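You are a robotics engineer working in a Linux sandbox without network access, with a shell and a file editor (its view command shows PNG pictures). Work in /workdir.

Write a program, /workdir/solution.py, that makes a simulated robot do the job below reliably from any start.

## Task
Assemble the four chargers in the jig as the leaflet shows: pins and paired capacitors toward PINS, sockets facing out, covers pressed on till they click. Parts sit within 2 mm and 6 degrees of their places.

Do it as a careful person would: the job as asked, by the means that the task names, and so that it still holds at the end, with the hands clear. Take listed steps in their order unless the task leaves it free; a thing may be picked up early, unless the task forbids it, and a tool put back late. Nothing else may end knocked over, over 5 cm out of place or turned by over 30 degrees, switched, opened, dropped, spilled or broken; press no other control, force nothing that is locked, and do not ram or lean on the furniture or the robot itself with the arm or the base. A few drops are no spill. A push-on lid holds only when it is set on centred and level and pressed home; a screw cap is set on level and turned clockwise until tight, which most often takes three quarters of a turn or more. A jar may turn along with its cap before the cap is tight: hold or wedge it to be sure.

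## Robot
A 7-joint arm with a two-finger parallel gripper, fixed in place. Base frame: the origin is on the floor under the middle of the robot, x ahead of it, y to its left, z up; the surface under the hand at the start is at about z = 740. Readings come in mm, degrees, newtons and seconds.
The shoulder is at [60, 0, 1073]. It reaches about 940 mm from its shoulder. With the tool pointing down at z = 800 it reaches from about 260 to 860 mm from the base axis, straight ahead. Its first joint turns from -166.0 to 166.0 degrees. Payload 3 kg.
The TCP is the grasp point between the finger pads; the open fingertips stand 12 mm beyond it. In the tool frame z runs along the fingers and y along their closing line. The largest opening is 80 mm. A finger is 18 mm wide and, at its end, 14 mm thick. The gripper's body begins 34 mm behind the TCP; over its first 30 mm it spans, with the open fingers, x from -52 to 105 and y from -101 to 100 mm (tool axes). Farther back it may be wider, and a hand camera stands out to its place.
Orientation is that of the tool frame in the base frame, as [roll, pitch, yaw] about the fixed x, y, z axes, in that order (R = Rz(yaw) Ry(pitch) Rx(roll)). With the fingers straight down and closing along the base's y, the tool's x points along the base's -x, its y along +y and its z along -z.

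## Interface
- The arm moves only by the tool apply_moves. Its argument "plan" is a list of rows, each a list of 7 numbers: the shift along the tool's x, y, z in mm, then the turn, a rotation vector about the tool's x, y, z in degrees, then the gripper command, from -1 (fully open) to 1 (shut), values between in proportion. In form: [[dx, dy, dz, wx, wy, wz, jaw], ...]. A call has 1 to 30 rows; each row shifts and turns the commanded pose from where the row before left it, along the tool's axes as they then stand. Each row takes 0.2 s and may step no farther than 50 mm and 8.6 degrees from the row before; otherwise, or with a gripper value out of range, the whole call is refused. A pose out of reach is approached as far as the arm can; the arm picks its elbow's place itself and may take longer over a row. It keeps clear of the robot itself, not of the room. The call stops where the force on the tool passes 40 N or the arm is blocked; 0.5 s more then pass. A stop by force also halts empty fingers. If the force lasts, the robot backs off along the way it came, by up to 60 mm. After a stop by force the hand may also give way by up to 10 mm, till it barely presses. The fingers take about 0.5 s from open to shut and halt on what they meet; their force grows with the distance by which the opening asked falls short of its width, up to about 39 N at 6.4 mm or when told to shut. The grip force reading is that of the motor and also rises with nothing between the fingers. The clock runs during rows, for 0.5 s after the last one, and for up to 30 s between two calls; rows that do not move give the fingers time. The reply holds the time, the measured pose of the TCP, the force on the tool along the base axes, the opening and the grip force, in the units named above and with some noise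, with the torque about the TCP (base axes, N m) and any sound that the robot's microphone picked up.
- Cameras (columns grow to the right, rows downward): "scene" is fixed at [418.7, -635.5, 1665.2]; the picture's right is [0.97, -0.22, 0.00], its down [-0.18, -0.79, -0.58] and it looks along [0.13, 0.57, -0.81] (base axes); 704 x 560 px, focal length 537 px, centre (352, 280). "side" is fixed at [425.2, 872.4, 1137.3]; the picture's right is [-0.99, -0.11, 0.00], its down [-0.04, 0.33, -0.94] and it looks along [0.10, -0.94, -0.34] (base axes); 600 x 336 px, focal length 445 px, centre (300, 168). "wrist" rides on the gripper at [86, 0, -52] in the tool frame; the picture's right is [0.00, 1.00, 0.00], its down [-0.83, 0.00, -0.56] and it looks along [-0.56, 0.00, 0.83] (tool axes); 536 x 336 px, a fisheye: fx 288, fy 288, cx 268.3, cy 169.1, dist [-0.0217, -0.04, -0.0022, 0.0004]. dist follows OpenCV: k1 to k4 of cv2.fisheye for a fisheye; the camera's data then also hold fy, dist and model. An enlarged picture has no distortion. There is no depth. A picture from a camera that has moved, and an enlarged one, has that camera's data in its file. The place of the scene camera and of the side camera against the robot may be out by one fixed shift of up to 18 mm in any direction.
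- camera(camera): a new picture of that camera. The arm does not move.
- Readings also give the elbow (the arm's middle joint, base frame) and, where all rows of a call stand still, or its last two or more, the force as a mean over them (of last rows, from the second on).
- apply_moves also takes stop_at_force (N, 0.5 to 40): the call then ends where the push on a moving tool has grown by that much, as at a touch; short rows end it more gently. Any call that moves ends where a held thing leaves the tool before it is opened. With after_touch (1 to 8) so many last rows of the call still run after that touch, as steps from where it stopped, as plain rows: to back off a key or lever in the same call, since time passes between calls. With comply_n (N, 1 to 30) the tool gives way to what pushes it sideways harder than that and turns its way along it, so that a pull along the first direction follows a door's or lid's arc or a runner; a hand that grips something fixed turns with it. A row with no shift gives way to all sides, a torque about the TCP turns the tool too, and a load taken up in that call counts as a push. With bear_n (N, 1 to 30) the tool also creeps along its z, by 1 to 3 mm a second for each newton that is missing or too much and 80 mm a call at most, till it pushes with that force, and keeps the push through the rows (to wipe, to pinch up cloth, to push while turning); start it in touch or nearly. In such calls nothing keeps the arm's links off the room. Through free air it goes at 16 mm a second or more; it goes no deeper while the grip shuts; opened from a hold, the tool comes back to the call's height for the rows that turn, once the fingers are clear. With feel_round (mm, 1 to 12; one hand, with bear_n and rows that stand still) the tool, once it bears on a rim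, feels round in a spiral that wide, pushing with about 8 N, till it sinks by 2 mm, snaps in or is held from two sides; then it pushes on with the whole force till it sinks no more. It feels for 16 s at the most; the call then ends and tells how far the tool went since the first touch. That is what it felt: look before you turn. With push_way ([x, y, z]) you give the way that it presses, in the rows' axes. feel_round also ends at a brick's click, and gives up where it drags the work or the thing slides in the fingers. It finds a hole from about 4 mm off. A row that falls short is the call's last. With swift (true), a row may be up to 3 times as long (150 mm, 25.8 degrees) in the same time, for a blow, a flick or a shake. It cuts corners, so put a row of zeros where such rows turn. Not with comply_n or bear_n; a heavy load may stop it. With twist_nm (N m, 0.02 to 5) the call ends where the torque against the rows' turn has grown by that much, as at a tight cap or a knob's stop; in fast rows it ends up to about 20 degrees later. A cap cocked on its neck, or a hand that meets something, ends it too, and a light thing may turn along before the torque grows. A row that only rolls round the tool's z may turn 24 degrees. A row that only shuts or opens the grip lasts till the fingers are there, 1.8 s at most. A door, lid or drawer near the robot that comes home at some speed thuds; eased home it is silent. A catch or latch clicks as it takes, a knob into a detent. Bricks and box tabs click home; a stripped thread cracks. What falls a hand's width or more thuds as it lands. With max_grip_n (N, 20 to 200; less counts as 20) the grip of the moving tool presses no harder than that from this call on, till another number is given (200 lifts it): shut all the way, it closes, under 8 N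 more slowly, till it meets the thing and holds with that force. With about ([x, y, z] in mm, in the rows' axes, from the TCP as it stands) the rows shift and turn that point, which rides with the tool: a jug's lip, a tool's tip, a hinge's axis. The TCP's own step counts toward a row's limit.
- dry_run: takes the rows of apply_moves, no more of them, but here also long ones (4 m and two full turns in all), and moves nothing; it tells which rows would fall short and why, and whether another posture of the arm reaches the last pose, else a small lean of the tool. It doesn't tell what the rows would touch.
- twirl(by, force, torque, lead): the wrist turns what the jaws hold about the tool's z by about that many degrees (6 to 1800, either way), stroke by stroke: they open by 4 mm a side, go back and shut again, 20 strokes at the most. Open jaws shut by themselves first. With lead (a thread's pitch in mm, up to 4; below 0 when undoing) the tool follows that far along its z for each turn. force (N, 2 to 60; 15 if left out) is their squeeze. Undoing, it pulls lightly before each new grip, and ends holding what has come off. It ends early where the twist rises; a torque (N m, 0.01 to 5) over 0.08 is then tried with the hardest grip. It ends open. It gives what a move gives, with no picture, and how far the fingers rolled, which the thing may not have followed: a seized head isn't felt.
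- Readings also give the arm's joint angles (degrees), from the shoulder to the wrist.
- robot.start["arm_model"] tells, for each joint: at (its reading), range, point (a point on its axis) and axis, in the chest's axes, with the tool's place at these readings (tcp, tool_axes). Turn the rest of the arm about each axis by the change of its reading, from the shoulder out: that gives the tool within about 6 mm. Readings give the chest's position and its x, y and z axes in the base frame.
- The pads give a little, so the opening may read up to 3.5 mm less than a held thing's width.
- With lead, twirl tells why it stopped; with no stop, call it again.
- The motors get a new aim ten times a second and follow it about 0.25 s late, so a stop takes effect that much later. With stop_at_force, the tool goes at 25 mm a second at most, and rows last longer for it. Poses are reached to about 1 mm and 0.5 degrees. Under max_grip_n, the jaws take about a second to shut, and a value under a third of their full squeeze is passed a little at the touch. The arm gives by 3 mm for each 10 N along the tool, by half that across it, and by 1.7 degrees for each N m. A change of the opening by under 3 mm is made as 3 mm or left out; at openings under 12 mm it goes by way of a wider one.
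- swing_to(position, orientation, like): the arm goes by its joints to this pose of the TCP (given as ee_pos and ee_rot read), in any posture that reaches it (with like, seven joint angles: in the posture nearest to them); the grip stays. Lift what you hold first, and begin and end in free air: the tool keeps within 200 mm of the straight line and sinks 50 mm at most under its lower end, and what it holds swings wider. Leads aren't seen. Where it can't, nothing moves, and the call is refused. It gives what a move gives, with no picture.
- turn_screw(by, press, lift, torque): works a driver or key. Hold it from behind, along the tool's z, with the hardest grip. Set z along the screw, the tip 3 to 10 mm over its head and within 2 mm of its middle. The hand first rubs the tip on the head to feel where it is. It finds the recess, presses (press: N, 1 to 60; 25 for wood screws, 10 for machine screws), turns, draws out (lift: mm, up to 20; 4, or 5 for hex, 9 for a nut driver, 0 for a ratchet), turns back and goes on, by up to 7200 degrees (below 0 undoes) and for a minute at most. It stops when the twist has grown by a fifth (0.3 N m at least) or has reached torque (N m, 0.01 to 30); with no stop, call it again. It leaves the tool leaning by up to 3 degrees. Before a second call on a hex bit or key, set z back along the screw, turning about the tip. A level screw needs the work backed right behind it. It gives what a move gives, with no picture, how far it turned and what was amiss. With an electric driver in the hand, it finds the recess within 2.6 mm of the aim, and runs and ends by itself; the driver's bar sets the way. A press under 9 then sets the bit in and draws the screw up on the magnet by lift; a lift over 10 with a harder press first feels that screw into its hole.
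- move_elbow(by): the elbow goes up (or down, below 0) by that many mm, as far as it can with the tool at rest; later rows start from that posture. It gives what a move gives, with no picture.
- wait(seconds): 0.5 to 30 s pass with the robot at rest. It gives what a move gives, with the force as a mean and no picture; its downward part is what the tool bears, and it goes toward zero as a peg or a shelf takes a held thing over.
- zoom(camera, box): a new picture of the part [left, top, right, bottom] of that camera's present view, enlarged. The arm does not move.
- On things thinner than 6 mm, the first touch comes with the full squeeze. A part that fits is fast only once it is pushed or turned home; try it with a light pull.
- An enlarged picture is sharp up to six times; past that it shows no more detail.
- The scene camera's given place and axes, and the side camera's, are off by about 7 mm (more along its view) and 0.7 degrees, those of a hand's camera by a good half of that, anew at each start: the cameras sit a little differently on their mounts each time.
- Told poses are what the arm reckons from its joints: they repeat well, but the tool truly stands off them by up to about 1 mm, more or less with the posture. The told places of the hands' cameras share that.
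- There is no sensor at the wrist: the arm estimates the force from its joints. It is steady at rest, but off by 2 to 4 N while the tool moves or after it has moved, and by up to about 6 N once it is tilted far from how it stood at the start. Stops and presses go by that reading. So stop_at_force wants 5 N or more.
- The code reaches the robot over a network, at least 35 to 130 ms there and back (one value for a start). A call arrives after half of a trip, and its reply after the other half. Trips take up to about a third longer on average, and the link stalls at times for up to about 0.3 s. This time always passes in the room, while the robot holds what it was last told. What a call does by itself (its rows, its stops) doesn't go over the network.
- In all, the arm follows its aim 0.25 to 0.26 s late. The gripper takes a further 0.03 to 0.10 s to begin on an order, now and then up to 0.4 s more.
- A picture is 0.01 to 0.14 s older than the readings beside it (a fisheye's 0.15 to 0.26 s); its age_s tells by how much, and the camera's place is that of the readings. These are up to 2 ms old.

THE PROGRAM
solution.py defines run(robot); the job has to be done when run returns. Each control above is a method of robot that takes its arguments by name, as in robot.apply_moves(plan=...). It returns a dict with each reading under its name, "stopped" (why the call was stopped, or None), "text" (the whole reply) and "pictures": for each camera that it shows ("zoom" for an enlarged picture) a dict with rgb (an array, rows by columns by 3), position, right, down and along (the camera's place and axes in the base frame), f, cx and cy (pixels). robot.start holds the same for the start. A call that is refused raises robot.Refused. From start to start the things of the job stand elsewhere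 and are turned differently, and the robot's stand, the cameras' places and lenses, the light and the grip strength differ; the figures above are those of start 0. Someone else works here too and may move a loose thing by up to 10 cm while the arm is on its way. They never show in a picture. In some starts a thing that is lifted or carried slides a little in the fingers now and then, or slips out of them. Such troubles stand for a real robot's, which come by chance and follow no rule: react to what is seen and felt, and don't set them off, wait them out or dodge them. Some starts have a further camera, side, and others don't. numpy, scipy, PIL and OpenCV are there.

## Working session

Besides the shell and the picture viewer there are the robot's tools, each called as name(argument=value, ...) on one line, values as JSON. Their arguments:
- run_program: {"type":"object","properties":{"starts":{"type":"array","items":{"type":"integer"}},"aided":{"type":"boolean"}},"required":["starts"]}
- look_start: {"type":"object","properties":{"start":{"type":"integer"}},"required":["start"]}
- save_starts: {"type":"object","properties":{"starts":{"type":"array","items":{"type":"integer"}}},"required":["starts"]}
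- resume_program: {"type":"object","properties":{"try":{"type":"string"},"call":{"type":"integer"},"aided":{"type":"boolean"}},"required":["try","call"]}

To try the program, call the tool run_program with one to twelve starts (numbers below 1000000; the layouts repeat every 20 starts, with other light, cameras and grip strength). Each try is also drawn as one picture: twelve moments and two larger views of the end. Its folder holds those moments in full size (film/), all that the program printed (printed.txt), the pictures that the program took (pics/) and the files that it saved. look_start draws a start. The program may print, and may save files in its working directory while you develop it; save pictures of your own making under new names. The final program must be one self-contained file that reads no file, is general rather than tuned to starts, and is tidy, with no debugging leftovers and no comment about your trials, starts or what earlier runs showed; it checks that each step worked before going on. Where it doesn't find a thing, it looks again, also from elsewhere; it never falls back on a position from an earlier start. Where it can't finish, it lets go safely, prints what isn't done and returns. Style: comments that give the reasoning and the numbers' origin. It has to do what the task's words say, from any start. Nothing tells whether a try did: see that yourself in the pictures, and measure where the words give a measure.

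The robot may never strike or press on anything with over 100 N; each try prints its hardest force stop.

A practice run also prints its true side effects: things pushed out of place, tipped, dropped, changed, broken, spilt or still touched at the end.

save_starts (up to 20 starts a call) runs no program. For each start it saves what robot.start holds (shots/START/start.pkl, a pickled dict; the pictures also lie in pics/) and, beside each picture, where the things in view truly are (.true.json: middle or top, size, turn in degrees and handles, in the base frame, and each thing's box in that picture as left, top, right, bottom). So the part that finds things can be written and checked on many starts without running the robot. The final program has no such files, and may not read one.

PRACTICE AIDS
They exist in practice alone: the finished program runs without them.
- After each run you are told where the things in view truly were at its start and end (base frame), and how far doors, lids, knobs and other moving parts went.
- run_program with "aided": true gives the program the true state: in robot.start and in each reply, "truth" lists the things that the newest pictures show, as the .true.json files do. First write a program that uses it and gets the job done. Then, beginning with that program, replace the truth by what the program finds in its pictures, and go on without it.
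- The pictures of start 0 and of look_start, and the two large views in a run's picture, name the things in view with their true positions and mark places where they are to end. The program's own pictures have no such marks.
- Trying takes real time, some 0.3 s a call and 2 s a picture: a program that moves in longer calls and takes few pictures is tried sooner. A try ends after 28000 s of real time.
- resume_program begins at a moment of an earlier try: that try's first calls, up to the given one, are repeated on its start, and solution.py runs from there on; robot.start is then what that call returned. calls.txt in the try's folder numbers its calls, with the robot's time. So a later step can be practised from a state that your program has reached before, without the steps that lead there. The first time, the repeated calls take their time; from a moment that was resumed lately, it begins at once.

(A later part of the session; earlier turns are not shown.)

View /workdir/pics/a.png

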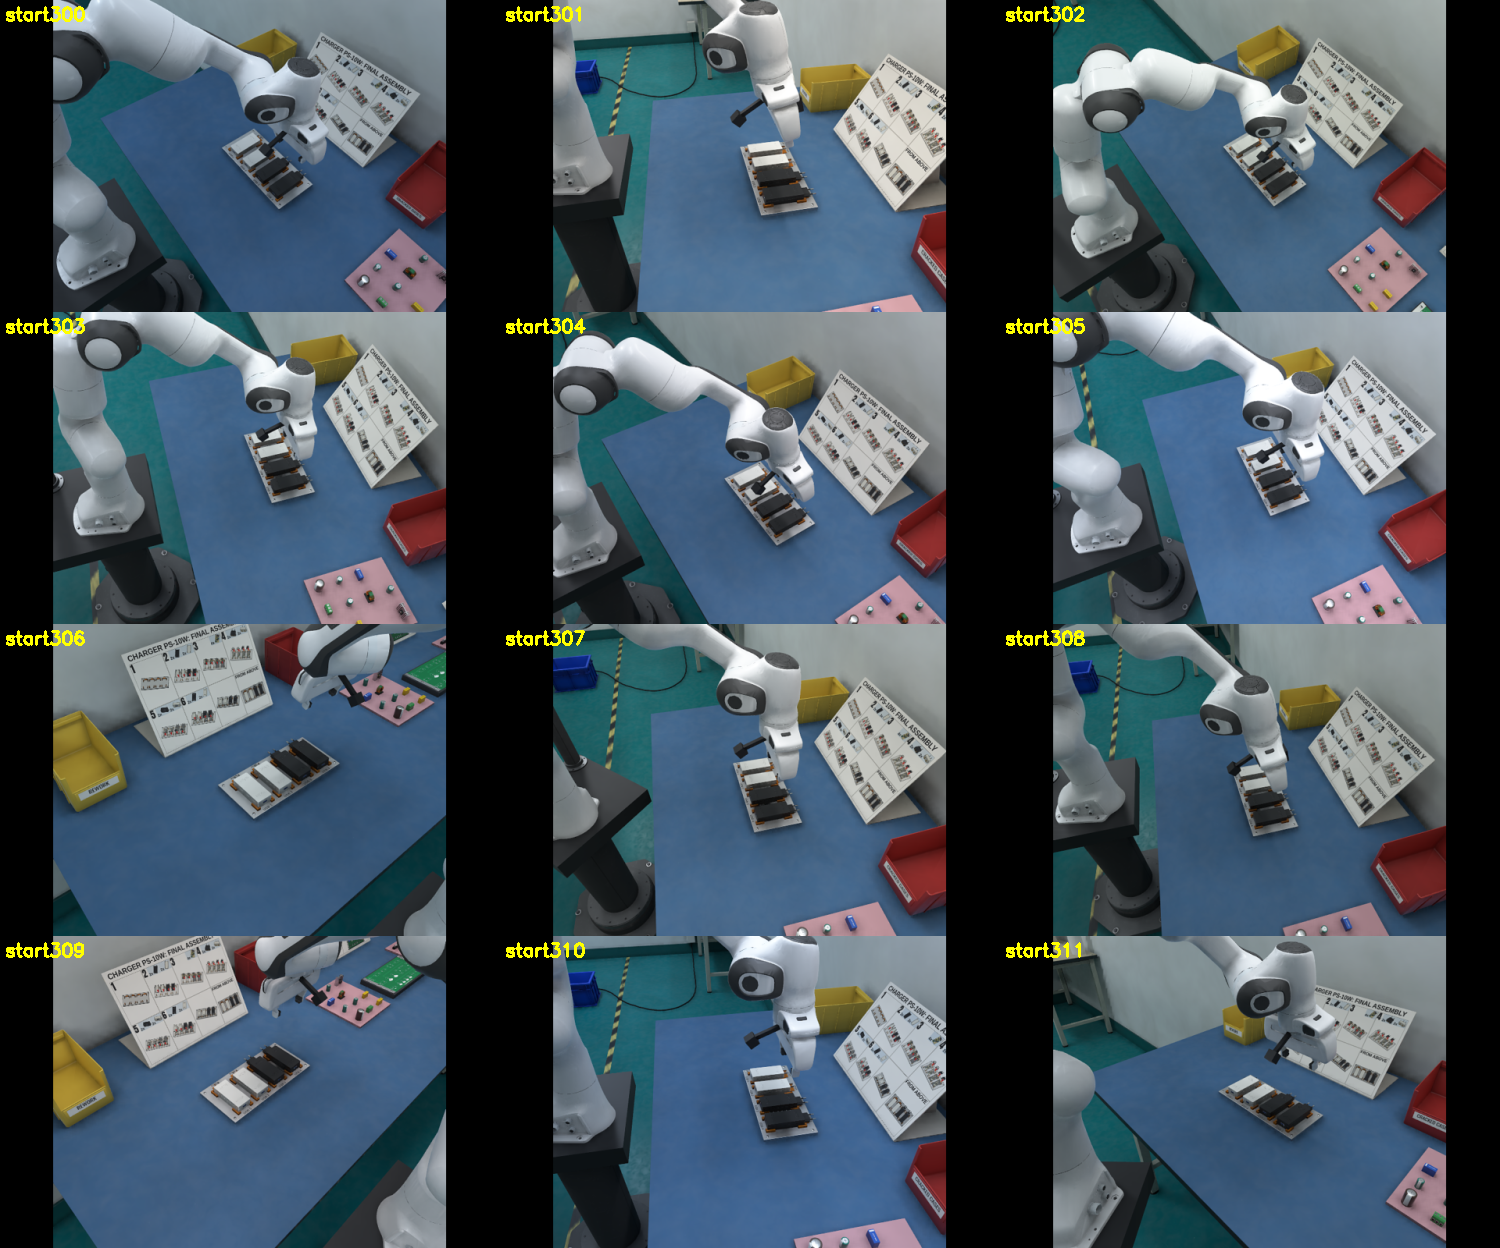

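```bash
cd /workdir/dev; cat p4_arm.py; cat zdbg.py; cat rep.sh
```

```text
# ---------------------------------------------------------------------------
# The arm
# ---------------------------------------------------------------------------

class Trouble(Exception):
    """A step went wrong."""


def told_pose(reply):
    return pose(reply["ee_pos"], Rotation.from_euler("xyz", reply["ee_rot"], degrees=True).as_matrix())


def backed(tool, by):
    """The tool drawn back along its fingers."""
    return tool @ flat(0, 0, -by)


def withdrawn(tool):
    """The tool clear of what it has let go of: drawn back, and lifted even where it points level."""
    return raised(backed(tool, 45), max(0, 10 + 45 * tool[2, 2]))


class Arm:
    """Moves the tool through poses in the base frame, and takes pictures with its camera."""

    def __init__(self, robot):
        self.robot = robot
        self.reply = robot.start
        self.tool = told_pose(self.reply)       # as measured
        self.aim = self.tool                    # as commanded
        self.came_from = self.tool              # before the last call
        self.opening = 80.0
        self.lens = robot.start["pictures"]["wrist"]
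        axes = np.column_stack([self.lens[k] for k in ("right", "down", "along")])
        self.eye = inv(self.tool) @ pose(self.lens["position"], axes)
        self.mount = np.eye(4)                  # the camera's true pose against its told one
        self.shoulder = np.add(robot.start["chest position"], robot.start["arm_model"]["point"][1])
        self.sounds = ""
        self.bumped = False                     # whether it has met something where it expected free air

    @property
    def width(self):
        return self.reply["width"]

    def bearing(self, place):
        return math.degrees(math.atan2(place[1] - self.shoulder[1], place[0] - self.shoulder[0]))

    def split(self, frame):
        """A tool pose as bearing, distance and height from the shoulder, then lean and heading from there.

        The last joint lets the heading run from 119 degrees right of the arm's bearing to 209 left
        of it. Counting it within that range makes every turn go the way that the joint allows.
        """
        bearing = self.bearing(frame[:3, 3])
        local = flat(0, 0, 0, -bearing) @ pose(-self.shoulder) @ frame
        lean = swing(-UP, local[:3, 2])
        heading = 45 + wrap(yaw_of(turn(-lean) @ local[:3, :3]) + 180 - 45)
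        return np.array([bearing, local[0, 3], local[2, 3], lean[0], lean[1], heading])

    def join(self, numbers):
        bearing, distance, height, sideways, inward, heading = numbers
        return (flat(*self.shoulder, bearing) @ pose((distance, 0, height), turn((sideways, inward, 0)))
                @ hand_pose((0, 0, 0), heading))

    def path(self, start, end, step):
        """Poses from start to end in an arc round the robot, 7.5 degrees apart at most; a row may turn by 8.6."""
        a, b = self.split(start), self.split(end)
        change = b - a
        sweep = abs(math.radians(change[0]))
        length = norm((sweep * max(a[1], b[1]), change[1], change[2]))
        # A lean swings round with the bearing, which turns the tool as well.
        turning = norm((norm(change[3:5]) + abs(change[5] + change[0]), sweep * max(norm(a[3:5]), norm(b[3:5]))))
        count = max(1, math.ceil(max(length / step, turning / 7.5)))
        return [self.join(a + change * k / count) for k in range(1, count + 1)]

    def wrist(self, frame):
        """The wrist's centre: by the arm's model 207 mm behind the TCP and 88 mm off the tool's axis."""
        axis = frame[:3, 2]
        flange = frame[:3, 3] - 207 * axis
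        inward = self.shoulder - flange
        return flange + 88 * unit(inward - (inward @ axis) * axis)

    def strain(self, frame):
        """A price for how near a tool pose is to what the arm cannot do; from 100 on it cannot.

        Upper arm and forearm are 327 and 393 mm long, and the forearm's axis dips 12 degrees under its chord.
        """
        axis, wrist = frame[:3, 2], self.wrist(frame) - self.shoulder
        stretch = norm(wrist)
        corner = math.acos(np.clip((393 ** 2 + stretch ** 2 - 327 ** 2) / (2 * 393 * stretch), -1, 1))
        dip = -math.asin(wrist[2] / stretch) + corner + math.radians(12)
        forearm = np.r_[unit(wrist[:2]) * math.cos(dip), -math.sin(dip)]
        # With the tool in line with the forearm the wrist loses an axis, and it bends back by 33 degrees at most.
        bend = math.degrees(math.acos(np.clip(forearm @ axis, -1, 1)))
        back = math.degrees(math.asin(np.r_[unit(wrist[:2]) * math.sin(dip), math.cos(dip)] @ axis))
        # A tool that leans far to the side swings the elbow out and down.
        sideways, _, heading = self.split(frame)[3:]
        return (np.interp(stretch, (200, 235, 695, 708, 714, 718), (100, 0, 0, 4, 14, 100))
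                + np.interp(bend, (0, 8, 16, 25), (40, 14, 3, 0)) + np.interp(back, (0, 22, 30), (0, 20, 100))
                + np.interp(abs(sideways), (30, 60, 80), (0, 15, 100))
                + np.interp(heading, (-119, -112, -95, 185, 202, 209), (100, 8, 0, 0, 8, 100)))

    def note(self, reply):
        self.reply, self.came_from, self.tool = reply, self.tool, told_pose(reply)
        self.sounds += str(reply.get("heard", ""))

    def move(self, *targets, step=40.0, opening=None, rest=0, **options):
        """Goes through the targets and stays for rest rows. Tells whether it got there unstopped."""
        if opening is not None:
            self.opening = opening
        poses = [self.aim]
        for target in targets:
            poses += self.path(poses[-1], target, step)
        poses += [poses[-1]] * rest
        for first in range(1, len(poses), 30):
            rows, aim = [], self.aim
            for goal in poses[first:first + 30]:
                # The robot rounds each row, so what is rounded off here is made up in the next.
                change = inv(aim) @ goal
                row = np.r_[change[:3, 3].round(1), turn_of(change).round(2)]
                aim = aim @ nudge(row)
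                rows.append(row.tolist() + [1 - self.opening / 40])
            self.note(self.robot.apply_moves(plan=rows, **options))
            self.aim = aim
            if self.reply["stopped"] or "out of reach" in self.reply["text"]:
                self.aim = self.tool
                return False
        return True

    def go(self, *targets, **options):
        """A move through free air, where nothing should stop it."""
        if not self.move(*targets, **options):
            self.bumped |= "force" in str(self.reply["stopped"])
            raise Trouble("the arm was stopped: %s" % (self.reply["stopped"] or "out of reach"))
        # Friction accounts for 1 mm between aim and tool; more than that is a slip in the reckoning.
        if norm(self.tool[:3, 3] - self.aim[:3, 3]) > 2 or apart(self.aim, self.tool) > 0.8:
            self.aim = self.tool

    def set_opening(self, opening):
        self.move(opening=opening, rest=3)

    def steer(self, home, way, heights):
        """Comes in to way(home, height) for these heights, and gives the aim that brings the tool to home itself.

        Friction in the joints leaves the tool up to 1 mm off its aim. Taking out 0.6 of that at each
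        height closes in on the line without hunting round it.
        """
        aim = home
        for height in heights:
            self.go(way(aim, height), step=15, rest=1)
            shift = way(home, height)[:3, 3] - self.tool[:3, 3]
            twist = turn_of(home @ inv(self.tool))
            aim = pose(aim[:3, 3] + 0.6 * shift * (abs(shift) > 0.2),
                       turn(0.6 * twist * (abs(twist) > 0.15)) @ aim[:3, :3])
        return aim

    def viewing(self, point, heading, pitch, distance):
        """The tool's pose at which the camera looks straight at the point from this distance."""
        camera = hand_pose((0, 0, 0), heading, pitch) @ self.eye
        return hand_pose(point - camera[:3, 3] - distance * camera[:3, 2], heading, pitch)

    def lookout(self, bearing, distance, z, heading, pitch):
        """The tool's pose with the camera at this place round the shoulder; heading counts from the bearing."""
        return self.viewing(carry(flat(*self.shoulder[:2], z, bearing), (distance, 0, 0)), bearing + heading, pitch, 0)

    def fisheye(self, points):
        """Where points fall in the hand camera's plain picture."""
        local = carry(inv(self.tool @ self.eye @ self.mount), points)
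        angle = np.arctan2(np.linalg.norm(local[:, :2], axis=1), local[:, 2])
        bent = angle * (1 + sum(k * angle ** (2 * n + 2) for n, k in enumerate(self.lens["dist"])))
        return (self.lens["cx"], self.lens["cy"]) + unit(local[:, :2]) * bent[:, None] * self.lens["f"]

    def look(self, points):
        """An enlarged picture of the part of the hand camera's view that holds these points."""
        pixels = self.fisheye(np.asarray(points, float))
        size = np.array(self.lens["rgb"].shape[1::-1])
        low = np.clip(pixels.min(0), 0, size - 60)
        return self.zoom(*low, *np.clip(pixels.max(0), low + 60, size))

    def zoom(self, *corners):
        reply = self.robot.zoom(camera="wrist", box=[int(v) for v in corners])
        return View(reply["pictures"]["zoom"], self.mount, (fingers(self.width), self.tool))


def box_round(shape, frame, margin):
    low, high = shape.low - (margin, margin, 0), shape.high + (margin, margin, 0)
    return carry(frame, list(itertools.product(*zip(low, high))))




# ---- development hooks (not part of the final program) ----
import pickle as _pk, sys as _sys, time as _time, traceback as _tb
np.set_printoptions(suppress=True,precision=2,linewidth=200)
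_N=[0]; _JOB=[None]; _CALL=[0]
def f6(F): return ' '.join('%.1f'%v for v in np.r_[F[:3,3],turn_of(F)])
def _log(*a):
    print('[%d %.0f]'%(_CALL[0],_JOB[0].arm.reply['time']),*a,file=_LOG,flush=True)
_LOG=None
def _draw(view,shape,frame,others,ground):
    im=view.rgb[...,::-1].copy()
    p,a,_=shape.samples(max(.5,3*view.grain(carry(frame,shape.middle)))); p,a=carry(frame,p),a@frame[:3,:3].T
    ok=view.holds(view.project(p),4); p,a=p[ok],a[ok]
    for u,v in view.project(p[visible_edges(view.place,p,a,[(shape,frame),view.hand,*others],ground)[0]]): im[int(round(v)),int(round(u))]=(0,255,0)
    return im
def _plain(v): return dict(rgb=cv2.imencode('.png',v.rgb)[1],f=v.f,centre=v.centre,told=v.told,tool=v.hand[1],width=getattr(v,'width',0))
_fit=fit
def fit(views,shape,frame,spread,others=(),ground=ANY,pivot=None,wary=False):
    m=_fit(views,shape,frame,spread,others,ground,pivot,wary); who=_sys._getframe(1).f_code.co_name
    if who in('inspect','line_up','shows_seated','find_jig','align'):
        _N[0]+=1; tag=who+('_jig' if shape is JIG else '')+('_hold' if who=='line_up' and pivot is not None else '')
        _log('   fit',_N[0],tag,'%.2f'%m.support,'|',f6(inv(frame)@m.frame))
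        if (who!='align' and tag!='line_up') or m.support<.5: cv2.imwrite('f%03d_%s.jpg'%(_N[0],tag),_draw(views[0],shape,m.frame,others,ground))
        if m.support<.55 or tag in('inspect','line_up_hold') and shape.radius<30: _pk.dump(dict(view=_plain(views[0]),mount=_JOB[0].arm.mount,frame=frame,end=m.frame,pivot=pivot,spread=spread,ground=ground),open('f%03d.pkl'%_N[0],'wb'))
    return m
def _wrap(cls,name,after=None,before=None):
    f=getattr(cls,name)
    def g(self,*a,**k):
        if before: before(self,*a,**k)
        r=f(self,*a,**k)
        if after: after(self,r,*a,**k)
        return r
    setattr(cls,name,g)
def _init(self,r,robot):
    global _LOG
    _JOB[0]=self; _LOG=open('log.txt','w')
_wrap(Job,'__init__',_init)
def _note(self,reply):
    _CALL[0]+=1
    if reply.get('stopped') or 'out of reach' in reply['text'] or reply.get('heard'): _log('  !',str(reply.get('stopped'))[:90],reply.get('heard') or '','OOR' if 'out of reach' in reply['text'] else '',reply['width'],np.round(reply['ee_pos']))
_wrap(Arm,'note',before=_note)
def _moved(self,r,*t,**k):
    e=inv(self.aim)@self.tool; who=_sys._getframe(2).f_code.co_name
    if who in('lower','press','touch_plate','set_down','push') or norm(e[:3,3])>2 or norm(turn_of(e))>.8: _log('    mv',who,'z %.1f'%self.tool[2,3],'err',(self.tool[:3,3]-self.aim[:3,3]).round(1),'%.1f'%norm(turn_of(e)),'F',self.reply['force'],self.width)
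_wrap(Arm,'move',_moved)
def _zoom(s,v,*a):
    v.width=s.width; _CALL[0]+=1
_wrap(Arm,'zoom',_zoom)
_wrap(Arm,'steer',lambda s,r,home,way,h:_log('   steered',(s.tool[:3,3]-way(home,h[-1])[:3,3]).round(2),turn_of(s.tool@inv(home)).round(2)))
_wrap(Job,'find_jig',lambda s,r:_log('jig',f6(s.jig),'mount',f6(s.arm.mount)))
def _state(s): return dict(jig=s.jig,mount=s.arm.mount,loose=[(p.kind.name,p.frame) for p in s.loose],nests=[[(p.kind.name,p.frame) for p in n.values()] for n in s.nests if 'shell' in n])
def _sv(s,r):
    _log('survey',len(s.loose),'of',len(s.due()),[k.name for k in (collections.Counter(k for k,_ in s.due())-collections.Counter(p.kind for p in s.loose)).elements()])
    _pk.dump(dict(survey=[_plain(v) for v in s.survey.views],**_state(s)),open('survey%d.pkl'%s.surveys,'wb'))
_wrap(Job,'look_round',_sv)
_GO=collections.Counter(); ABORT=20
def _add(s,k,n):
    _GO[k,n]+=1; _log('== ',k.name,n+1)
    if _GO[k,n]>ABORT: _log('SAY ABORT'); raise SystemError('dev abort')
_wrap(Job,'add',before=_add)
_wrap(Job,'review',before=lambda s,n:_log('REVIEW',n+1))
def _lean(T):
    u=T[2,:3]; return 'pitch %.0f roll %.0f'%(math.degrees(math.atan2(u[0],-u[2])),math.degrees(math.asin(u[1])))
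_G=[None]; _pg=plan_grasp
def plan_grasp(*a):
    _G[0]=_pg(*a); return _G[0]
_st=Arm.steer
def _pre(s,home,way,h):
    if way is backed:
        g=_G[0]; p=_JOB[0].last; r=inv(p.frame)@g.tool
        _log(' PINCH' if g.price>=RESTING else ' grip',p.middle.round(),'price %.0f'%g.price,'at',r[:3,3].round(),'line %.0f'%wrap(math.degrees(math.atan2(-r[0,1],r[1,1])),180),_lean(g.tool),'w %.0f'%g.width)
_wrap(Arm,'steer',before=_pre)
_wrap(Job,'pick_up',lambda s,r,p:_log('  picked w',s.arm.width))
_pp=plan_place
def plan_place(*a):
    t=_time.time(); r=_pp(*a); _log(' SET DOWN',r[1][:3,3].round(),'up',r[1][2,:3].round(1),_lean(r[0]),'tcp z %.0f'%r[0][2,3],'%.0fs'%(_time.time()-t)); return r
_wrap(Job,'lower',lambda s,r,home,*a,**k:_log(' lowered' if r else ' JAMMED',(s.arm.tool[:3,3]-home[:3,3]).round(1)))
_print=print
def print(*a,**k):
    if 'file' not in k and _LOG: _log('SAY',*a)
    _print(*a,**k)
_H=[0,None]; _hunt=hunt
def hunt(views,kind,place,sheet,bodies,seats):
    _H[0]+=1; _H[1]=None; t=_time.time(); s=_JOB[0]; F=_hunt(views,kind,place,sheet,bodies,seats)
    _pk.dump(dict(kind=kind.name,at=pose(place),found=F,survey=[_plain(v) for v in views],**_state(s)),open('hunt%d.pkl'%_H[0],'wb'))
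    _log('HUNT',_H[0],kind.name,len(views),'views',None if F is None else ('off',(carry(F,kind.shape.middle)-place).round(),'up',F[2,:3].round(2),'%.2f'%_fit(views,*kind.body(F),(.3,)*6,bodies,BLUE,None,True).support),'%.0fs'%(_time.time()-t))
    return F
_pd=plan_push
def plan_push(*a):
    t=_time.time(); r=_pd(*a); _log('SAY PUSH',r and (r[0][:3,3].round(),_lean(r[0]),r[1],r[2].round()),'%.0fs'%(_time.time()-t)); return r
#!/bin/bash
# short report of runs: rep.sh 018
for d in /workdir/runs/$1*; do echo "## $(basename $d)"; grep -h 'SAY\|JAMMED\|  ! \|survey\|PINCH\|SET DOWN\|HUNT\|DROP' $d/log.txt | grep -v 'None snap\|assembled\|survey 20 of 20' | cut -c1-${2:-150}; awk '/ fit /{ if ($6+0<0.48 && $5!~/jig/ && $5!="line_up") print }' $d/log.txt | cut -c1-100; echo "   done: $(grep -c assembled $d/printed.txt)"; done
```

```bash
cd /workdir/dev; cat p9_job.py
```

```text
# ---------------------------------------------------------------------------
# The job
# ---------------------------------------------------------------------------

TABLE = 740.0       # about; a touch on the jig tells it exactly
SIDES = ((-90, 0), (0, 30), (0, -5), (90, 0), (180, 0))      # headings and pitches for looking all round a place
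STRIDE = 49.0       # mm a row for the empty hand: the robot's limit of 50, less room for rounding
EMPTY = 5.0         # an opening under this holds nothing: no part is gripped by less than 11 mm


class Job:
    def __init__(self, robot):
        self.arm = Arm(robot)
        self.jig = self.survey = None
        self.surveys = self.searches = 0
        self.loose = []                             # the parts that lie about
        self.nests = [{} for _ in NESTS]            # the parts in each nest, by their roles
        self.held = None                            # the part in the fingers; its frame is in the tool's
        self.last = None                            # the part last reached for or let go of
        self.fresh = None                           # a part that has just been measured from several sides
        self.lost = []                              # parts that are no longer where they last were
        self.shaken = set()                         # nests in which something may have been disturbed
        self.failed = []                            # grasps that went wrong in the present step
        self.unreachable = []                       # places where a part lay that no grasp would do for

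    @property
    def table(self):
        return self.jig[2, 3] - PLATE

    def bodies(self, but=None):
        # What a shell holds goes along with it, should it leave its nest.
        seated = [part for nest in self.nests if "shell" in nest for part in nest.values()]
        return [(JIG, self.jig)] + [part.body for part in seated + self.loose if part is not but]

    def around(self, place, but=None):
        """The bodies near enough to hide part of a thing at this place."""
        return [(shape, frame) for shape, frame in self.bodies(but)
                if norm(frame[:2, 3] - place[:2]) < shape.radius + 80]

    def ground(self, but=None):
        return Ground(self.survey.sheet, self.bodies(but), self.survey.fixtures)

    def due(self):
        """The kinds of part that are still to go in, each with its nest, in the leaflet's order."""
        return [(step[colour], nest) for step in STEPS for nest, colour in enumerate(COLOURS)
                if step[colour].role not in self.nests[nest]]

    def nests_at(self, place, margin):
        """The nests whose shell would be within this margin of a place."""
        x, y, _ = carry(inv(self.jig), place)
        return {nest for nest, middle in enumerate(NESTS) if abs(x) < 52 + margin and abs(y - middle) < 23 + margin}

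    # Finding one's way about

    def find_jig(self):
        """Spots the jig by its orange guides, ahead or else to the sides, and measures it and the camera's seat."""
        arm = self.arm
        ahead = arm.bearing(arm.tool[:3, 3])
        for aside in (0, 30, -30, 60, -60):
            arm.go(arm.lookout(ahead + aside, 440, TABLE + 380, 0, 20), opening=0, rest=2)
            score, jig = spot_jig(arm.zoom(30, 160, 506, 180), TABLE + PLATE)
            # The guides match at 0.9 where the jig is in full view; anything else stays under 0.6.
            if score < 0.6 or arm.strain(arm.viewing(jig[:3, 3], arm.bearing(jig[:3, 3]), 20, 330)) > 20:
                continue
            arm.go(arm.viewing(jig[:3, 3], arm.bearing(jig[:3, 3]), 20, 330), rest=2)
            view = arm.look(box_round(JIG, jig, 30))
            jig = fit([view], JIG, spot_jig(view, TABLE + PLATE)[1], (2, 2, 2, 1e-4, 1e-4, 1), (), BLUE).frame
            views = []
            for heading, pitch in ((180, 0), (90, 0), (0, -10), (-80, 0), (0, 25)):
                arm.go(arm.viewing(jig[:3, 3], arm.bearing(jig[:3, 3]) + heading, pitch, 200), rest=2)
                views.append(arm.look(carry(jig, rect(-70, 80, -80, 80, 0))))
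            jig, _, support = calibrate(views, reconcile(views, jig), 5)
            if support > 0.6:
                jig[2, 3] = self.touch_plate(jig)
                self.jig, arm.mount, _ = calibrate(views, jig, 1e-3)
                return
        raise Trouble("the jig was not found")

    def touch_plate(self, jig):
        """The plate's height, felt with shut fingers between nests 2 and 3."""
        arm = self.arm
        on_plate = hand_pose(jig[:3, 3] + (0, 0, FINGERTIP), yaw_of(jig))
        arm.go(raised(on_plate, 60), raised(on_plate, 20), rest=1)
        arm.go(raised(on_plate, 6), step=5, rest=1)
        # Pictures give the height to 2 mm. A tool that stays 1.5 mm behind its aim presses with 4 N.
        # Fingers and plate are both hard, so they meet at only 2.5 mm a second.
        depth = 2
        for _ in range(6):
            if arm.move(raised(on_plate, -depth), step=0.5, rest=2):
                if arm.tool[2, 3] > arm.aim[2, 3] + 1.5:
                    break
                depth += 2
        height = arm.tool[2, 3] - FINGERTIP
        arm.go(raised(on_plate, 200))
        return height

    def look_round(self):
        """Finds the parts that are still to go in, from three arcs of views 300 mm over the table."""
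        arm, views = self.arm, []
        # A new look is taken from other places than the last.
        ahead = arm.bearing(self.jig[:3, 3]) + (0, 6, -6)[self.surveys % 3]
        self.surveys += 1
        if self.survey:
            self.travel(arm.lookout(ahead - 51, 380, self.table + 300, 0, 20))
        for distance, heading, pitch, bearings in ((380, 0, 20, (-51, -17, 17, 51)), (620, 0, 15, (39, 13, -13, -39)),
                                                   (830, 180, 10, (-40, -20, 0, 20, 40))):
            for bearing in bearings:
                lookout = arm.lookout(ahead + bearing, distance, self.table + 300, heading, pitch)
                # A picture is as good from wherever the arm has got to.
                with contextlib.suppress(Trouble):
                    arm.go(lookout, step=STRIDE, opening=0, rest=2)
                # An enlarged picture is square, so these boxes give the left and the right half of the view.
                views += [arm.zoom(14, 140, 288, 150), arm.zoom(248, 140, 522, 150)]
        self.survey = Survey(views, self.jig, [kind for kind, _ in self.due()])
        self.loose = list(self.survey.parts)

    def look_at(self, spot, sides, reach):
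        """Close views of all within reach of a spot, from those sides (heading, pitch) that have room for the hand."""
        arm, ground, views = self.arm, self.ground(), []
        for heading, pitch in sides:
            ways = [arm.viewing(spot, arm.bearing(spot) + share * heading, pitch + more, distance)
                    for share in (1, 0.7, 0.4) for distance in (220, 280) for more in (0, 20)]
            for tool in ways:
                if awkward(arm, ground, tool) + ground.crowding(raised(tool, -25), 0) < 4:
                    # A side that the arm does not get to after all is left out.
                    with contextlib.suppress(Trouble):
                        self.travel(tool, 0)
                        views.append(arm.look(spot + rect(-reach, reach, -reach, reach, 0)))
                    break
        return views

    def search(self, kind, place):
        """Looks from five sides for a part near this place, in any posture. Tells whether it was found."""
        spot, aside = np.r_[place[:2], self.table + 10], (0, 20, -20)[self.searches % 3]
        self.searches += 1
        views = self.look_at(spot, [(aside + heading, pitch) for heading, pitch in SIDES], 100)
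        seats = {nest: self.seat(kind, nest) for other, nest in self.due() if other is kind}
        frame = hunt(views, kind, spot, self.survey.sheet, self.bodies(), seats.values()) if len(views) > 1 else None
        if frame is None:
            return False
        part = Part(kind, frame)
        self.shaken |= self.nests_at(part.middle, kind.shape.radius)
        # It may have dropped into its place. That will not do for a cover, which has to be pressed home.
        for nest, seat in seats.items():
            if kind.role != "cover" and self.seated(part, nest):
                self.nests[nest][kind.role] = Part(kind, seat)
                return True
        self.fresh = part
        self.loose.append(part)
        self.survey.explain(part)
        return True

    def search_everywhere(self, kind):
        """Surveys the table anew. While parts of this kind are short, it searches odd things on it, then the jig."""
        self.look_round()
        for place in [*self.survey.strays(kind)[:3], *carry(self.jig, [(0, 90, 0), (0, -90, 0)])]:
            if sum(part.kind is kind for part in self.loose) < sum(other is kind for other, _ in self.due()):
                self.search(kind, place)

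    def travel(self, target, opening=None):
        """Lifts the hand, takes it over the target by the lowest clear way, and lowers it there."""
        arm, ground = self.arm, self.ground()
        opening = arm.opening if opening is None else opening
        points = np.vstack([HAND, finger_points(arm.width if self.held else max(opening, arm.width))])
        if self.held:
            surface = self.held.kind.skin
            points = np.vstack([points, carry(self.held.frame, surface[::len(surface) // 200])])
        lift, *rest = plan_route(arm, ground, points, arm.aim, target)
        if lift[2, 3] > arm.aim[2, 3] + 1:
            arm.go(lift, step=15)
        step = 30 if self.held else STRIDE
        if rest[-1][2, 3] > target[2, 3] + 1 and ground.gap(carry(raised(target, -10), HAND)).min() < 15:
            # So near a bin or the leaflet, the hand comes down ready to stop at a touch.
            arm.go(*rest, step=step, opening=opening, rest=2)
            arm.go(target, step=5, rest=2, stop_at_force=12)
        else:
            # A pose given twice is a pause, which keeps the arm from cutting that corner.
            arm.go(*rest, rest[-1], target, step=step, opening=opening, rest=2)

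    # Picking up and setting down

    def inspect(self, part):
        """Takes a close look at a part on the table; tells whether it is there, and corrects its pose."""
        view = self.arm.look(box_round(*part.body, 12))
        match = fit([view], *part.body, (2.5, 2.5, 0.5, 0.01, 0.01, 3), self.around(part.middle, part), BLUE,
                    pose(part.middle))
        if match.support > SEEN:
            part.frame = right_way_round(part.kind, [view], match.frame)
        return match.support > SEEN

    def reluctance(self, tool, keep=0.0):
        """A price for repeating what has failed; keep: that of turning the hand from how it stands."""
        turning = apart(self.arm.tool, tool)
        return turning / 200 + keep * min(1, turning / 5) + sum(max(0, 12 - apart(f, tool) / 3) for f in self.failed)

    def plan(self, part, keep=0.0, limit=100):
        return plan_grasp(self.arm, self.ground(part), part, functools.partial(self.reluctance, keep=keep), limit)

    def push(self, part):
        """Pushes a part toward a better place with a finger, if that can be done."""
        arm = self.arm
        way = plan_push(arm, self.ground(part), self.survey.top, part, self.reluctance)
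        if way:
            tool, opening, shift = way
            self.failed.append(tool)
            self.shaken |= self.nests_at(part.middle, 60)
            self.travel(raised(tool, 25), opening)
            # The force reading wanders by 4 N in motion, and by more at full stretch.
            if arm.move(tool, step=5, rest=1, stop_at_force=9):
                arm.move(pose(shift) @ tool, step=5, rest=1, stop_at_force=16)
                # A pushed part turns and lags behind, so this only tells where to search for it.
                part.frame = pose(0.6 * shift) @ part.frame

    def easiest(self, kind):
        """The part of this kind to take next: one that has just been in hand or found, or else the handiest."""
        def price(part):
            if any(norm(part.middle - place) < 20 for place in self.unreachable):
                return 100
            if part is self.fresh or part is self.last:
                return -1
            grasp = self.plan(part, limit=RESTING)
            return grasp.price if grasp else RESTING

        parts = [part for part in self.loose if part.kind is kind]
        if not parts:
            raise Trouble("no %s can be seen" % kind.name)
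        return min(parts, key=price)

    def pick_up(self, part):
        """Hovers over the part, looks, and plans again till the grasp stays the same; then grips and lifts it."""
        arm, looked = self.arm, None
        sure, self.last, self.fresh = part is self.fresh, part, None
        for _ in range(4):
            grasp = self.plan(part, 0 if looked is None else 6)
            if grasp is None:
                self.unreachable.append(part.middle)
                self.push(part)
                raise Trouble("the %s could not be gripped where it lay" % part.kind.name)
            if looked is not None and norm((inv(looked) @ grasp.tool)[:3, 3]) < 12 and apart(looked, grasp.tool) < 10:
                break
            looked = grasp.tool
            self.failed.append(looked)
            self.travel(backed(looked, 45), grasp.opening)
            self.failed.pop()
            if sure:
                break
            if not self.inspect(part):
                raise Trouble("the %s is not where it was" % part.kind.name)
        self.failed.append(grasp.tool)
        self.shaken |= self.nests_at(grasp.tool[:3, 3], 40)
        arm.opening = grasp.opening
        aim = arm.steer(grasp.tool, backed, (32, 22))
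        if not arm.move(aim, step=5, rest=1, stop_at_force=9) and (inv(arm.tool) @ grasp.tool)[2, 3] > 2:
            raise Trouble("the fingers met something on the way to the %s" % part.kind.name)
        arm.set_opening(0)
        if not EMPTY < arm.width < grasp.opening - 3:
            arm.set_opening(grasp.opening)          # they may still have caught a corner of it
            raise Trouble("the fingers missed the %s" % part.kind.name)
        self.loose.remove(part)
        # Shutting centres the part between the pads and turns it square to them.
        short = (inv(arm.tool) @ grasp.tool)[:3, 3] * (1, 0, 1)
        self.held = Part(part.kind, pose(short) @ inv(grasp.tool) @ part.frame)
        if part.kind.handle is BY_ENDS and grasp.width == BY_ENDS.width and arm.width > 37:
            # That is the width across a block's tabs, which are only up here if it lies upside down.
            self.held.frame = self.held.frame @ part.kind.half_turn(0)
        arm.go(raised(arm.aim, 12), step=6)
        self.check_hold()
        self.failed.pop()

    def check_hold(self):
        if self.arm.width < EMPTY:
            raise Trouble("the %s slipped out of the fingers" % self.held.kind.name)

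    def let_go(self, frame, spare):
        """Opens by spare and draws back, leaving the held part at about this pose."""
        arm = self.arm
        self.last, self.held = Part(self.held.kind, frame), None
        arm.set_opening(min(80, arm.width + spare))
        arm.go(withdrawn(arm.aim), step=15, rest=2)
        return self.last

    def set_down(self):
        """Lays the held part on a bare place where it can be taken in a better way."""
        arm = self.arm
        tool, lying = plan_place(arm, self.ground(), self.survey.top, self.held)
        self.travel(raised(tool, 30))
        arm.move(raised(tool, -2), step=5, rest=1, stop_at_force=7)
        topples = apart(arm.tool @ self.held.frame, lying) > 30
        self.loose.append(self.let_go(lying, 12))
        if topples or lying[2, 2] < 0.9:
            # How it has come to lie cannot be told from one side.
            self.lose_last()
            self.find_lost()

    # Putting in

    def seat(self, kind, nest):
        """Where a part of this kind belongs."""
        shell = self.nests[nest].get("shell")
        return (shell.frame if shell else self.jig @ flat(0, NESTS[nest], 0)) @ kind.seat

    def seated(self, part, nest):
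        """Whether a part is down in its place and level; guides, ribs and slots then hold it within 1 mm."""
        off = inv(self.seat(part.kind, nest)) @ part.frame
        turned = min(apart(off, flat(0, 0, 0, yaw)) for yaw in (0, 180 * part.kind.either_way))
        return norm(off[:2, 3]) < 2 and abs(off[2, 3]) < 1.4 and turned < 4

    def shows_seated(self, views, part, nest, wary=False):
        match = fit(views, *part.body, (1, 1, 0.7, 1, 1, 1), self.around(part.middle, part), wary=wary)
        return match.support > SEEN and self.seated(Part(part.kind, match.frame), nest)

    def fit_for_seating(self):
        """Whether the part can go in as it is held: by its handle, with the fingertips over the shell's rim."""
        kind, tool = self.held.kind, inv(self.held.frame)
        tips = carry(tool, finger_points(self.arm.width))[:, 2].min()
        lowest = {"shell": 0.5, "cover": 0.5}.get(kind.role, DEPTH - 1.2)
        # The pads give, so the opening reads up to 3.5 mm less than the width held.
        return (-4 < self.arm.width - kind.handle.width < 2.5 and tips > lowest and abs(tool[0, 3] - kind.handle.x) < 12
                and tool[2, 2] < -math.cos(math.radians(18)) and abs(tool[1, 1]) > math.cos(math.radians(5)))

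    def line_up(self, nest, spread):
        """Looks at the held part over its nest, and gives the tool's pose at which the part is home.

        spread: how far the part may have slid, in the tool's axes.
        """
        arm, kind = self.arm, self.held.kind
        self.check_hold()
        view = arm.look(np.vstack([box_round(kind.shape, arm.tool @ self.held.frame, 6),
                                   box_round(kind.shape, self.seat(kind, nest), 10)]))
        match = fit([view], kind.shape, arm.tool @ self.held.frame, spread, pivot=arm.tool)
        if match.support < SEEN:
            raise Trouble("the %s does not show in the fingers" % kind.name)
        frame = right_way_round(kind, [view], match.frame)
        self.held.frame = inv(arm.tool) @ frame
        error, shell = self.align(view, (kind.shape, frame)), self.nests[nest].get("shell")
        if shell:
            others = self.around(shell.middle, shell) + [(kind.shape, inv(error) @ frame)]
            match = fit([view], *shell.body, (0.5, 0.5, 0.2, 0.01, 0.01, 0.4), others)
            if match.support < SEEN:
                raise Trouble("the shell does not show in its nest")
            shell.frame = match.frame
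        return error @ self.seat(kind, nest) @ inv(self.held.frame)

    def align(self, view, body):
        """Corrects a view by the jig, which body partly hides in it, and gives how far off it had the jig.

        Parts are measured against the jig in the same picture, so the errors of arm and camera cancel.
        """
        jig = fit([view], JIG, self.jig, (1, 1, 0.5, 0.01, 0.01, 0.3), self.around(body[1][:3, 3])[1:] + [body], BLUE)
        error = jig.frame @ inv(self.jig) if jig.support > SEEN else np.eye(4)
        view.frame = inv(error) @ view.frame
        return error

    def put_in(self, nest):
        """Seats the held part and tells so, unless it turns out to be held in a way that will not do."""
        arm, kind = self.arm, self.held.kind
        if kind.either_way and self.held.frame[0, 0] > 0:
            self.held.frame = self.held.frame @ flat(0, 0, 0, 180)
        home, arm.sounds = self.seat(kind, nest) @ inv(self.held.frame), ""
        for attempt in range(3):
            for _ in range(3):
                self.travel(raised(home, kind.entry + 22))
                before, home = home, self.line_up(nest, (2.5, 0.6, 2.5, 0.5, 4, 1))
                if apart(before, home) < 30:
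                    break
            if not self.fit_for_seating():
                return False
            arm.go(raised(home, kind.entry + 7), step=15, rest=2)
            home = self.line_up(nest, (1, 0.5, 1, 0.5, 1.5, 0.7))
            aim = arm.steer(home, raised, kind.entry + np.array((5.5, 4, 2.5, 1.2)))
            if self.lower(home, aim, feel=attempt > 0) and (kind.role != "cover" or self.press(aim)):
                return True
            arm.go(raised(arm.aim, kind.entry + 12), step=5)
        raise Trouble("the %s does not go in" % kind.name)

    def lower(self, home, aim, feel):
        """Lowers the part into its place by small steps, and tells whether it went all the way."""
        arm, kind = self.arm, self.held.kind
        for height in (kind.entry - 2, kind.entry - 4.5, 2 if kind.role == "cover" else -1.2):
            arm.move(raised(aim, height), step=1.5, rest=1, stop_at_force=14)
            self.check_hold()
            # The arm gives by 0.4 mm a newton, so a tool that stays behind its aim rests on something.
            if arm.tool[2, 3] - home[2, 3] > max(height, 0) + 1.6:
                if not feel:
                    return False
                arm.move(rest=2, bear_n=10, feel_round=3)
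                arm.aim = arm.tool
                return arm.tool[2, 3] - home[2, 3] < (3 if kind.role == "cover" else 1.2)
        return True

    def press(self, aim):
        """Presses a cover till it clicks: that takes 22 N, or an aim 9 mm too deep; the arm stops at 40 N."""
        arm = self.arm
        for depth in (10.5, 13):
            if "snap" not in arm.sounds:
                arm.move(raised(aim, -depth), step=1.5, rest=2)
        return "snap" in arm.sounds

    def release(self, nest):
        """Takes the load off, lets go, and looks whether the part sits as it should; a cover has clicked."""
        arm, kind = self.arm, self.held.kind
        # On a board, one finger opens across the shell's wall, so it is first lifted 1 mm clear of that.
        rise = 1.0 if kind.role == "board" else -0.3
        arm.move(pose((*arm.aim[:2, 3], arm.tool[2, 3] + rise), arm.aim[:3, :3]), step=4, rest=1)
        part = self.let_go(self.seat(kind, nest), 8)
        if kind.role != "cover":
            view = arm.look(box_round(kind.shape, part.frame, 25))
            self.align(view, part.body)
            if not self.shows_seated([view], part, nest):
                raise Trouble("the %s does not sit in its place" % kind.name)
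        self.nests[nest][kind.role] = part
        self.last = None

    def add(self, kind, nest):
        """Fetches a part of this kind and seats it, by way of the table where the first grip will not do."""
        if not any(part.kind is kind for part in self.loose):
            self.search_everywhere(kind)
        for _ in range(5):
            if kind.role in self.nests[nest]:
                return
            self.pick_up(self.easiest(kind))
            if self.fit_for_seating() and self.put_in(nest):
                return self.release(nest)
            self.set_down()
        raise Trouble("no good grip on the %s was found" % kind.name)

    # When something has gone wrong

    def free_hand(self):
        """Leaves the hand empty and clear, and notes where the part that it had may be."""
        arm = self.arm
        if self.held:
            # The arm runs on for a third of a second after a slip, so the part lies a little way back.
            back = (arm.came_from - arm.tool)[:3, 3]
            fallen = Part(self.held.kind, pose(unit(back) * min(30, norm(back))) @ arm.tool @ self.held.frame)
            arm.move(rest=4)                # fingers that have lost their part need a moment to shut
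            if arm.width > EMPTY:
                arm.move(raised(arm.aim, 15), step=5, rest=1)
                return self.set_down()
            self.last, self.held = fallen, None
        arm.move(raised(arm.aim, 40), step=10, rest=1)

    def lose_last(self):
        """Stops relying on where the part last dealt with lies."""
        if self.last:
            self.loose = [part for part in self.loose if part is not self.last]
            self.lost.append(self.last)
            self.last = None

    def find_lost(self):
        while self.lost:
            part = self.lost.pop()
            if not self.search(part.kind, part.middle):
                self.search_everywhere(part.kind)

    def review(self, nest):
        """Looks whether a nest still holds its parts, and takes the first that is amiss for lost."""
        parts = self.nests[nest]
        views = self.look_at(parts["shell"].middle, SIDES[:4], 80)
        for view in views:
            self.align(view, parts["shell"].body)
        for role, part in parts.items():
            if views and not self.shows_seated(views, part, nest, wary=True):
                print("Nest %d: the %s has left its place." % (nest + 1, part.kind.name))
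                return self.lost.append(parts.pop(role))
        self.shaken.remove(nest)

    def put_right(self):
        """Finds what is lost, and reviews each open charger that was shaken, once nothing lies on it."""
        self.find_lost()
        for nest in sorted(self.shaken):
            clear = not any(nest in self.nests_at(part.middle, 15) for part in self.loose)
            if clear and "shell" in self.nests[nest] and "cover" not in self.nests[nest]:
                self.review(nest)
                self.find_lost()

    def work(self):
        """Takes the steps in order. After a setback it finds out how things stand, and goes on from there."""
        self.find_jig()
        self.look_round()
        failures, step, upset = collections.Counter(), None, False
        # The job has 20 steps; the other rounds are for those that have to be done again.
        for _ in range(80):
            try:
                if upset:
                    self.free_hand()
                    self.lose_last()
                self.put_right()
                # After eight failures at one step its nest is left as it is, and the others go on.
                given_up = [nest for kind, nest in self.due() if failures[kind, nest] >= 8]
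                step, upset = next(((kind, nest) for kind, nest in self.due() if nest not in given_up), None), False
                if step is None:
                    return
                self.add(*step)
                self.failed, self.arm.bumped = [], False
            except (Trouble, self.arm.robot.Refused) as trouble:
                print("Setback: %s." % trouble)
                failures[step] += 1
                self.shaken |= self.nests_at(self.arm.tool[:3, 3], 40)
                upset = True

    def finish(self):
        """Lets go of whatever is still held, on the table if it can, and lifts the hand clear."""
        arm = self.arm
        with contextlib.suppress(Trouble, arm.robot.Refused):
            self.free_hand()
        arm.set_opening(80)
        arm.move(raised(arm.aim, 100))
        for nest in range(len(NESTS)):
            lacking = ", ".join(kind.name for kind, other in self.due() if other == nest)
            print("Nest %d: %s." % (nest + 1, "not done, it lacks " + lacking if lacking else "assembled"))


def run(robot):
    job = Job(robot)
    try:
        job.work()
    except (Trouble, robot.Refused) as trouble:
        print("Giving up: %s." % trouble)
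    finally:
        job.finish()
```

```bash
cd /workdir/runs; for s in 300 305 308; do echo == $s; grep -v 'apply_moves$\|zoom$' 040_start$s/calls.txt | head; wc -l 040_start$s/calls.txt; done; ls 040_start300/film | head -20; ls 040_start300/pics | head -5; ls 040_start300/pics | wc -l; grep -h 'force' 039_*/log.txt 038_*/log.txt 03[0-7]_*/log.txt | grep '  !' | cut -c1-170 | head -40
```

```text
== 300
605 040_start300/calls.txt
== 305
547 040_start305/calls.txt
== 308
553 040_start308/calls.txt
00_0s.png
01_33s.png
02_68s.png
03_93s.png
04_207s.png
05_259s.png
06_363s.png
07_461s.png
08_640s.png
09_815s.png
10_1083s.png
11_1207s.png
000_scene.json
000_scene.png
000_side.json
000_side.png
000_wrist.json
254
[320 539]   ! stopped in row 8: the force on the tool changed by as much as was asked; the commanded pos   55.4 [701. 136. 755.]
[21 46]   ! stopped in row 8: the force on the tool passed its limit at 40 N (the readings are from af   0.0 [599.  30. 762.]
[284 473]   ! stopped in row 8: the force on the tool changed by as much as was asked; the commanded pos   13.3 [ 626. -318.  759.]
[231 383]   ! stopped in row 8: the force on the tool changed by as much as was asked; the commanded pos   67.7 [ 459. -470.  763.]
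[439 757]   ! stopped in row 8: the force on the tool changed by as much as was asked; the commanded pos   12.0 [ 601. -359.  764.]
[140 278]   ! stopped in row 8: the force on the tool changed by as much as was asked; the commanded pos   45.2 [ 672. -280.  759.]
[245 443]   ! stopped in row 8: the force on the tool changed by as much as was asked; the commanded pos   67.3 [ 676. -226.  764.]
[303 534]   ! stopped in row 8: the force on the tool changed by as much as was asked; the commanded pos   12.0 [ 562. -268.  761.]
[361 623]   ! stopped in row 8: the force on the tool changed by as much as was asked; the commanded pos   29.6 [ 630. -328.  762.]
[506 768]   ! stopped in row 8: the force on the tool changed by as much as was asked; the commanded pos   45.3 [ 610. -348.  758.]
[92 206]   ! stopped in row 8: the force on the tool changed by as much as was asked; the commanded pos   45.2 [-49. 589. 760.]
[348 636]   ! stopped in row 8: the force on the tool changed by as much as was asked; the commanded pos   29.9 [693. 152. 762.]
[335 576]   ! stopped in row 8: the force on the tool changed by as much as was asked; the commanded pos   29.8 [728.  45. 761.]
[440 740]   ! stopped in row 8: the force on the tool changed by as much as was asked; the commanded pos   11.8 [687. 117. 761.]
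[325 647]   ! stopped in row 8: the force on the tool changed by as much as was asked; the commanded pos   34.8 [392. 554. 756.]
[430 813]   ! stopped in row 8: the force on the tool changed by as much as was asked; the commanded pos   32.8 [368. 578. 765.]
[467 883]   ! stopped in row 8: the force on the tool changed by as much as was asked; the commanded pos   32.8 [351. 502. 764.]
[551 1029]   ! stopped in row 8: the force on the tool changed by as much as was asked; the commanded pos   45.2 [631. 114. 757.]
[602 1142]   ! stopped in row 12: the force on the tool changed by as much as was asked; the commanded po   80.0 [872. 171. 762.]
[617 1215]   ! stopped in row 8: the force on the tool changed by as much as was asked; the commanded pos   45.2 [694. 122. 759.]
[311 544]   ! stopped in row 8: the force on the tool changed by as much as was asked; the commanded pos   32.8 [386. 552. 767.]
[416 697]   ! stopped in row 8: the force on the tool changed by as much as was asked; the commanded pos   34.6 [394. 551. 758.]
[523 870]   ! stopped in row 8: the force on the tool changed by as much as was asked; the commanded pos   45.2 [630. 115. 758.]
[574 978]   ! stopped in row 13: the force on the tool changed by as much as was asked; the commanded po   80.1 [871. 174. 761.]
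[628 1095]   ! stopped in row 8: the force on the tool changed by as much as was asked; the commanded pos   46.3 [695. 119. 758.]
[329 688]   ! stopped in row 8: the force on the tool changed by as much as was asked; the commanded pos   29.8 [712. 120. 762.]
[232 495]   ! stopped in row 8: the force on the tool changed by as much as was asked; the commanded pos   20.4 [711.  40. 765.]
[464 999]   ! stopped in row 8: the force on the tool changed by as much as was asked; the commanded pos   34.8 [359. 586. 758.]
[568 1209]   ! stopped in row 8: the force on the tool changed by as much as was asked; the commanded pos   45.6 [680. 220. 758.]
[137 283]   ! stopped in row 8: the force on the tool changed by as much as was asked; the commanded pos   45.2 [653. 288. 759.]
[230 361]   ! stopped in row 8: the force on the tool changed by as much as was asked; the commanded pos   65.8 [ 452. -465.  763.]
[380 615]   ! stopped in row 8: the force on the tool changed by as much as was asked; the commanded pos   11.6 [705. 144. 767.]
[439 710]   ! stopped in row 8: the force on the tool changed by as much as was asked; the commanded pos   12.2 [703. 142. 753.]
[231 396]   ! stopped in row 8: the force on the tool changed by as much as was asked; the commanded pos   65.0 [ 458. -513.  766.]
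[298 464]   ! stopped in row 8: the force on the tool changed by as much as was asked; the commanded pos   48.8 [675. 223. 757.]
[333 528]   ! stopped in row 8: the force on the tool changed by as much as was asked; the commanded pos   29.8 [680. 201. 761.]
[240 405]   ! stopped in row 8: the force on the tool changed by as much as was asked; the commanded pos   19.7 [ 489. -406.  765.]
[327 511]   ! stopped in row 8: the force on the tool changed by as much as was asked; the commanded pos   33.2 [638. 201. 764.]
[471 789]   ! stopped in row 8: the force on the tool changed by as much as was asked; the commanded pos   12.8 [692. 198. 768.]
[277 451]   ! stopped in row 8: the force on the tool changed by as much as was asked; the commanded pos   33.2 [ 589. -375.  761.]
```

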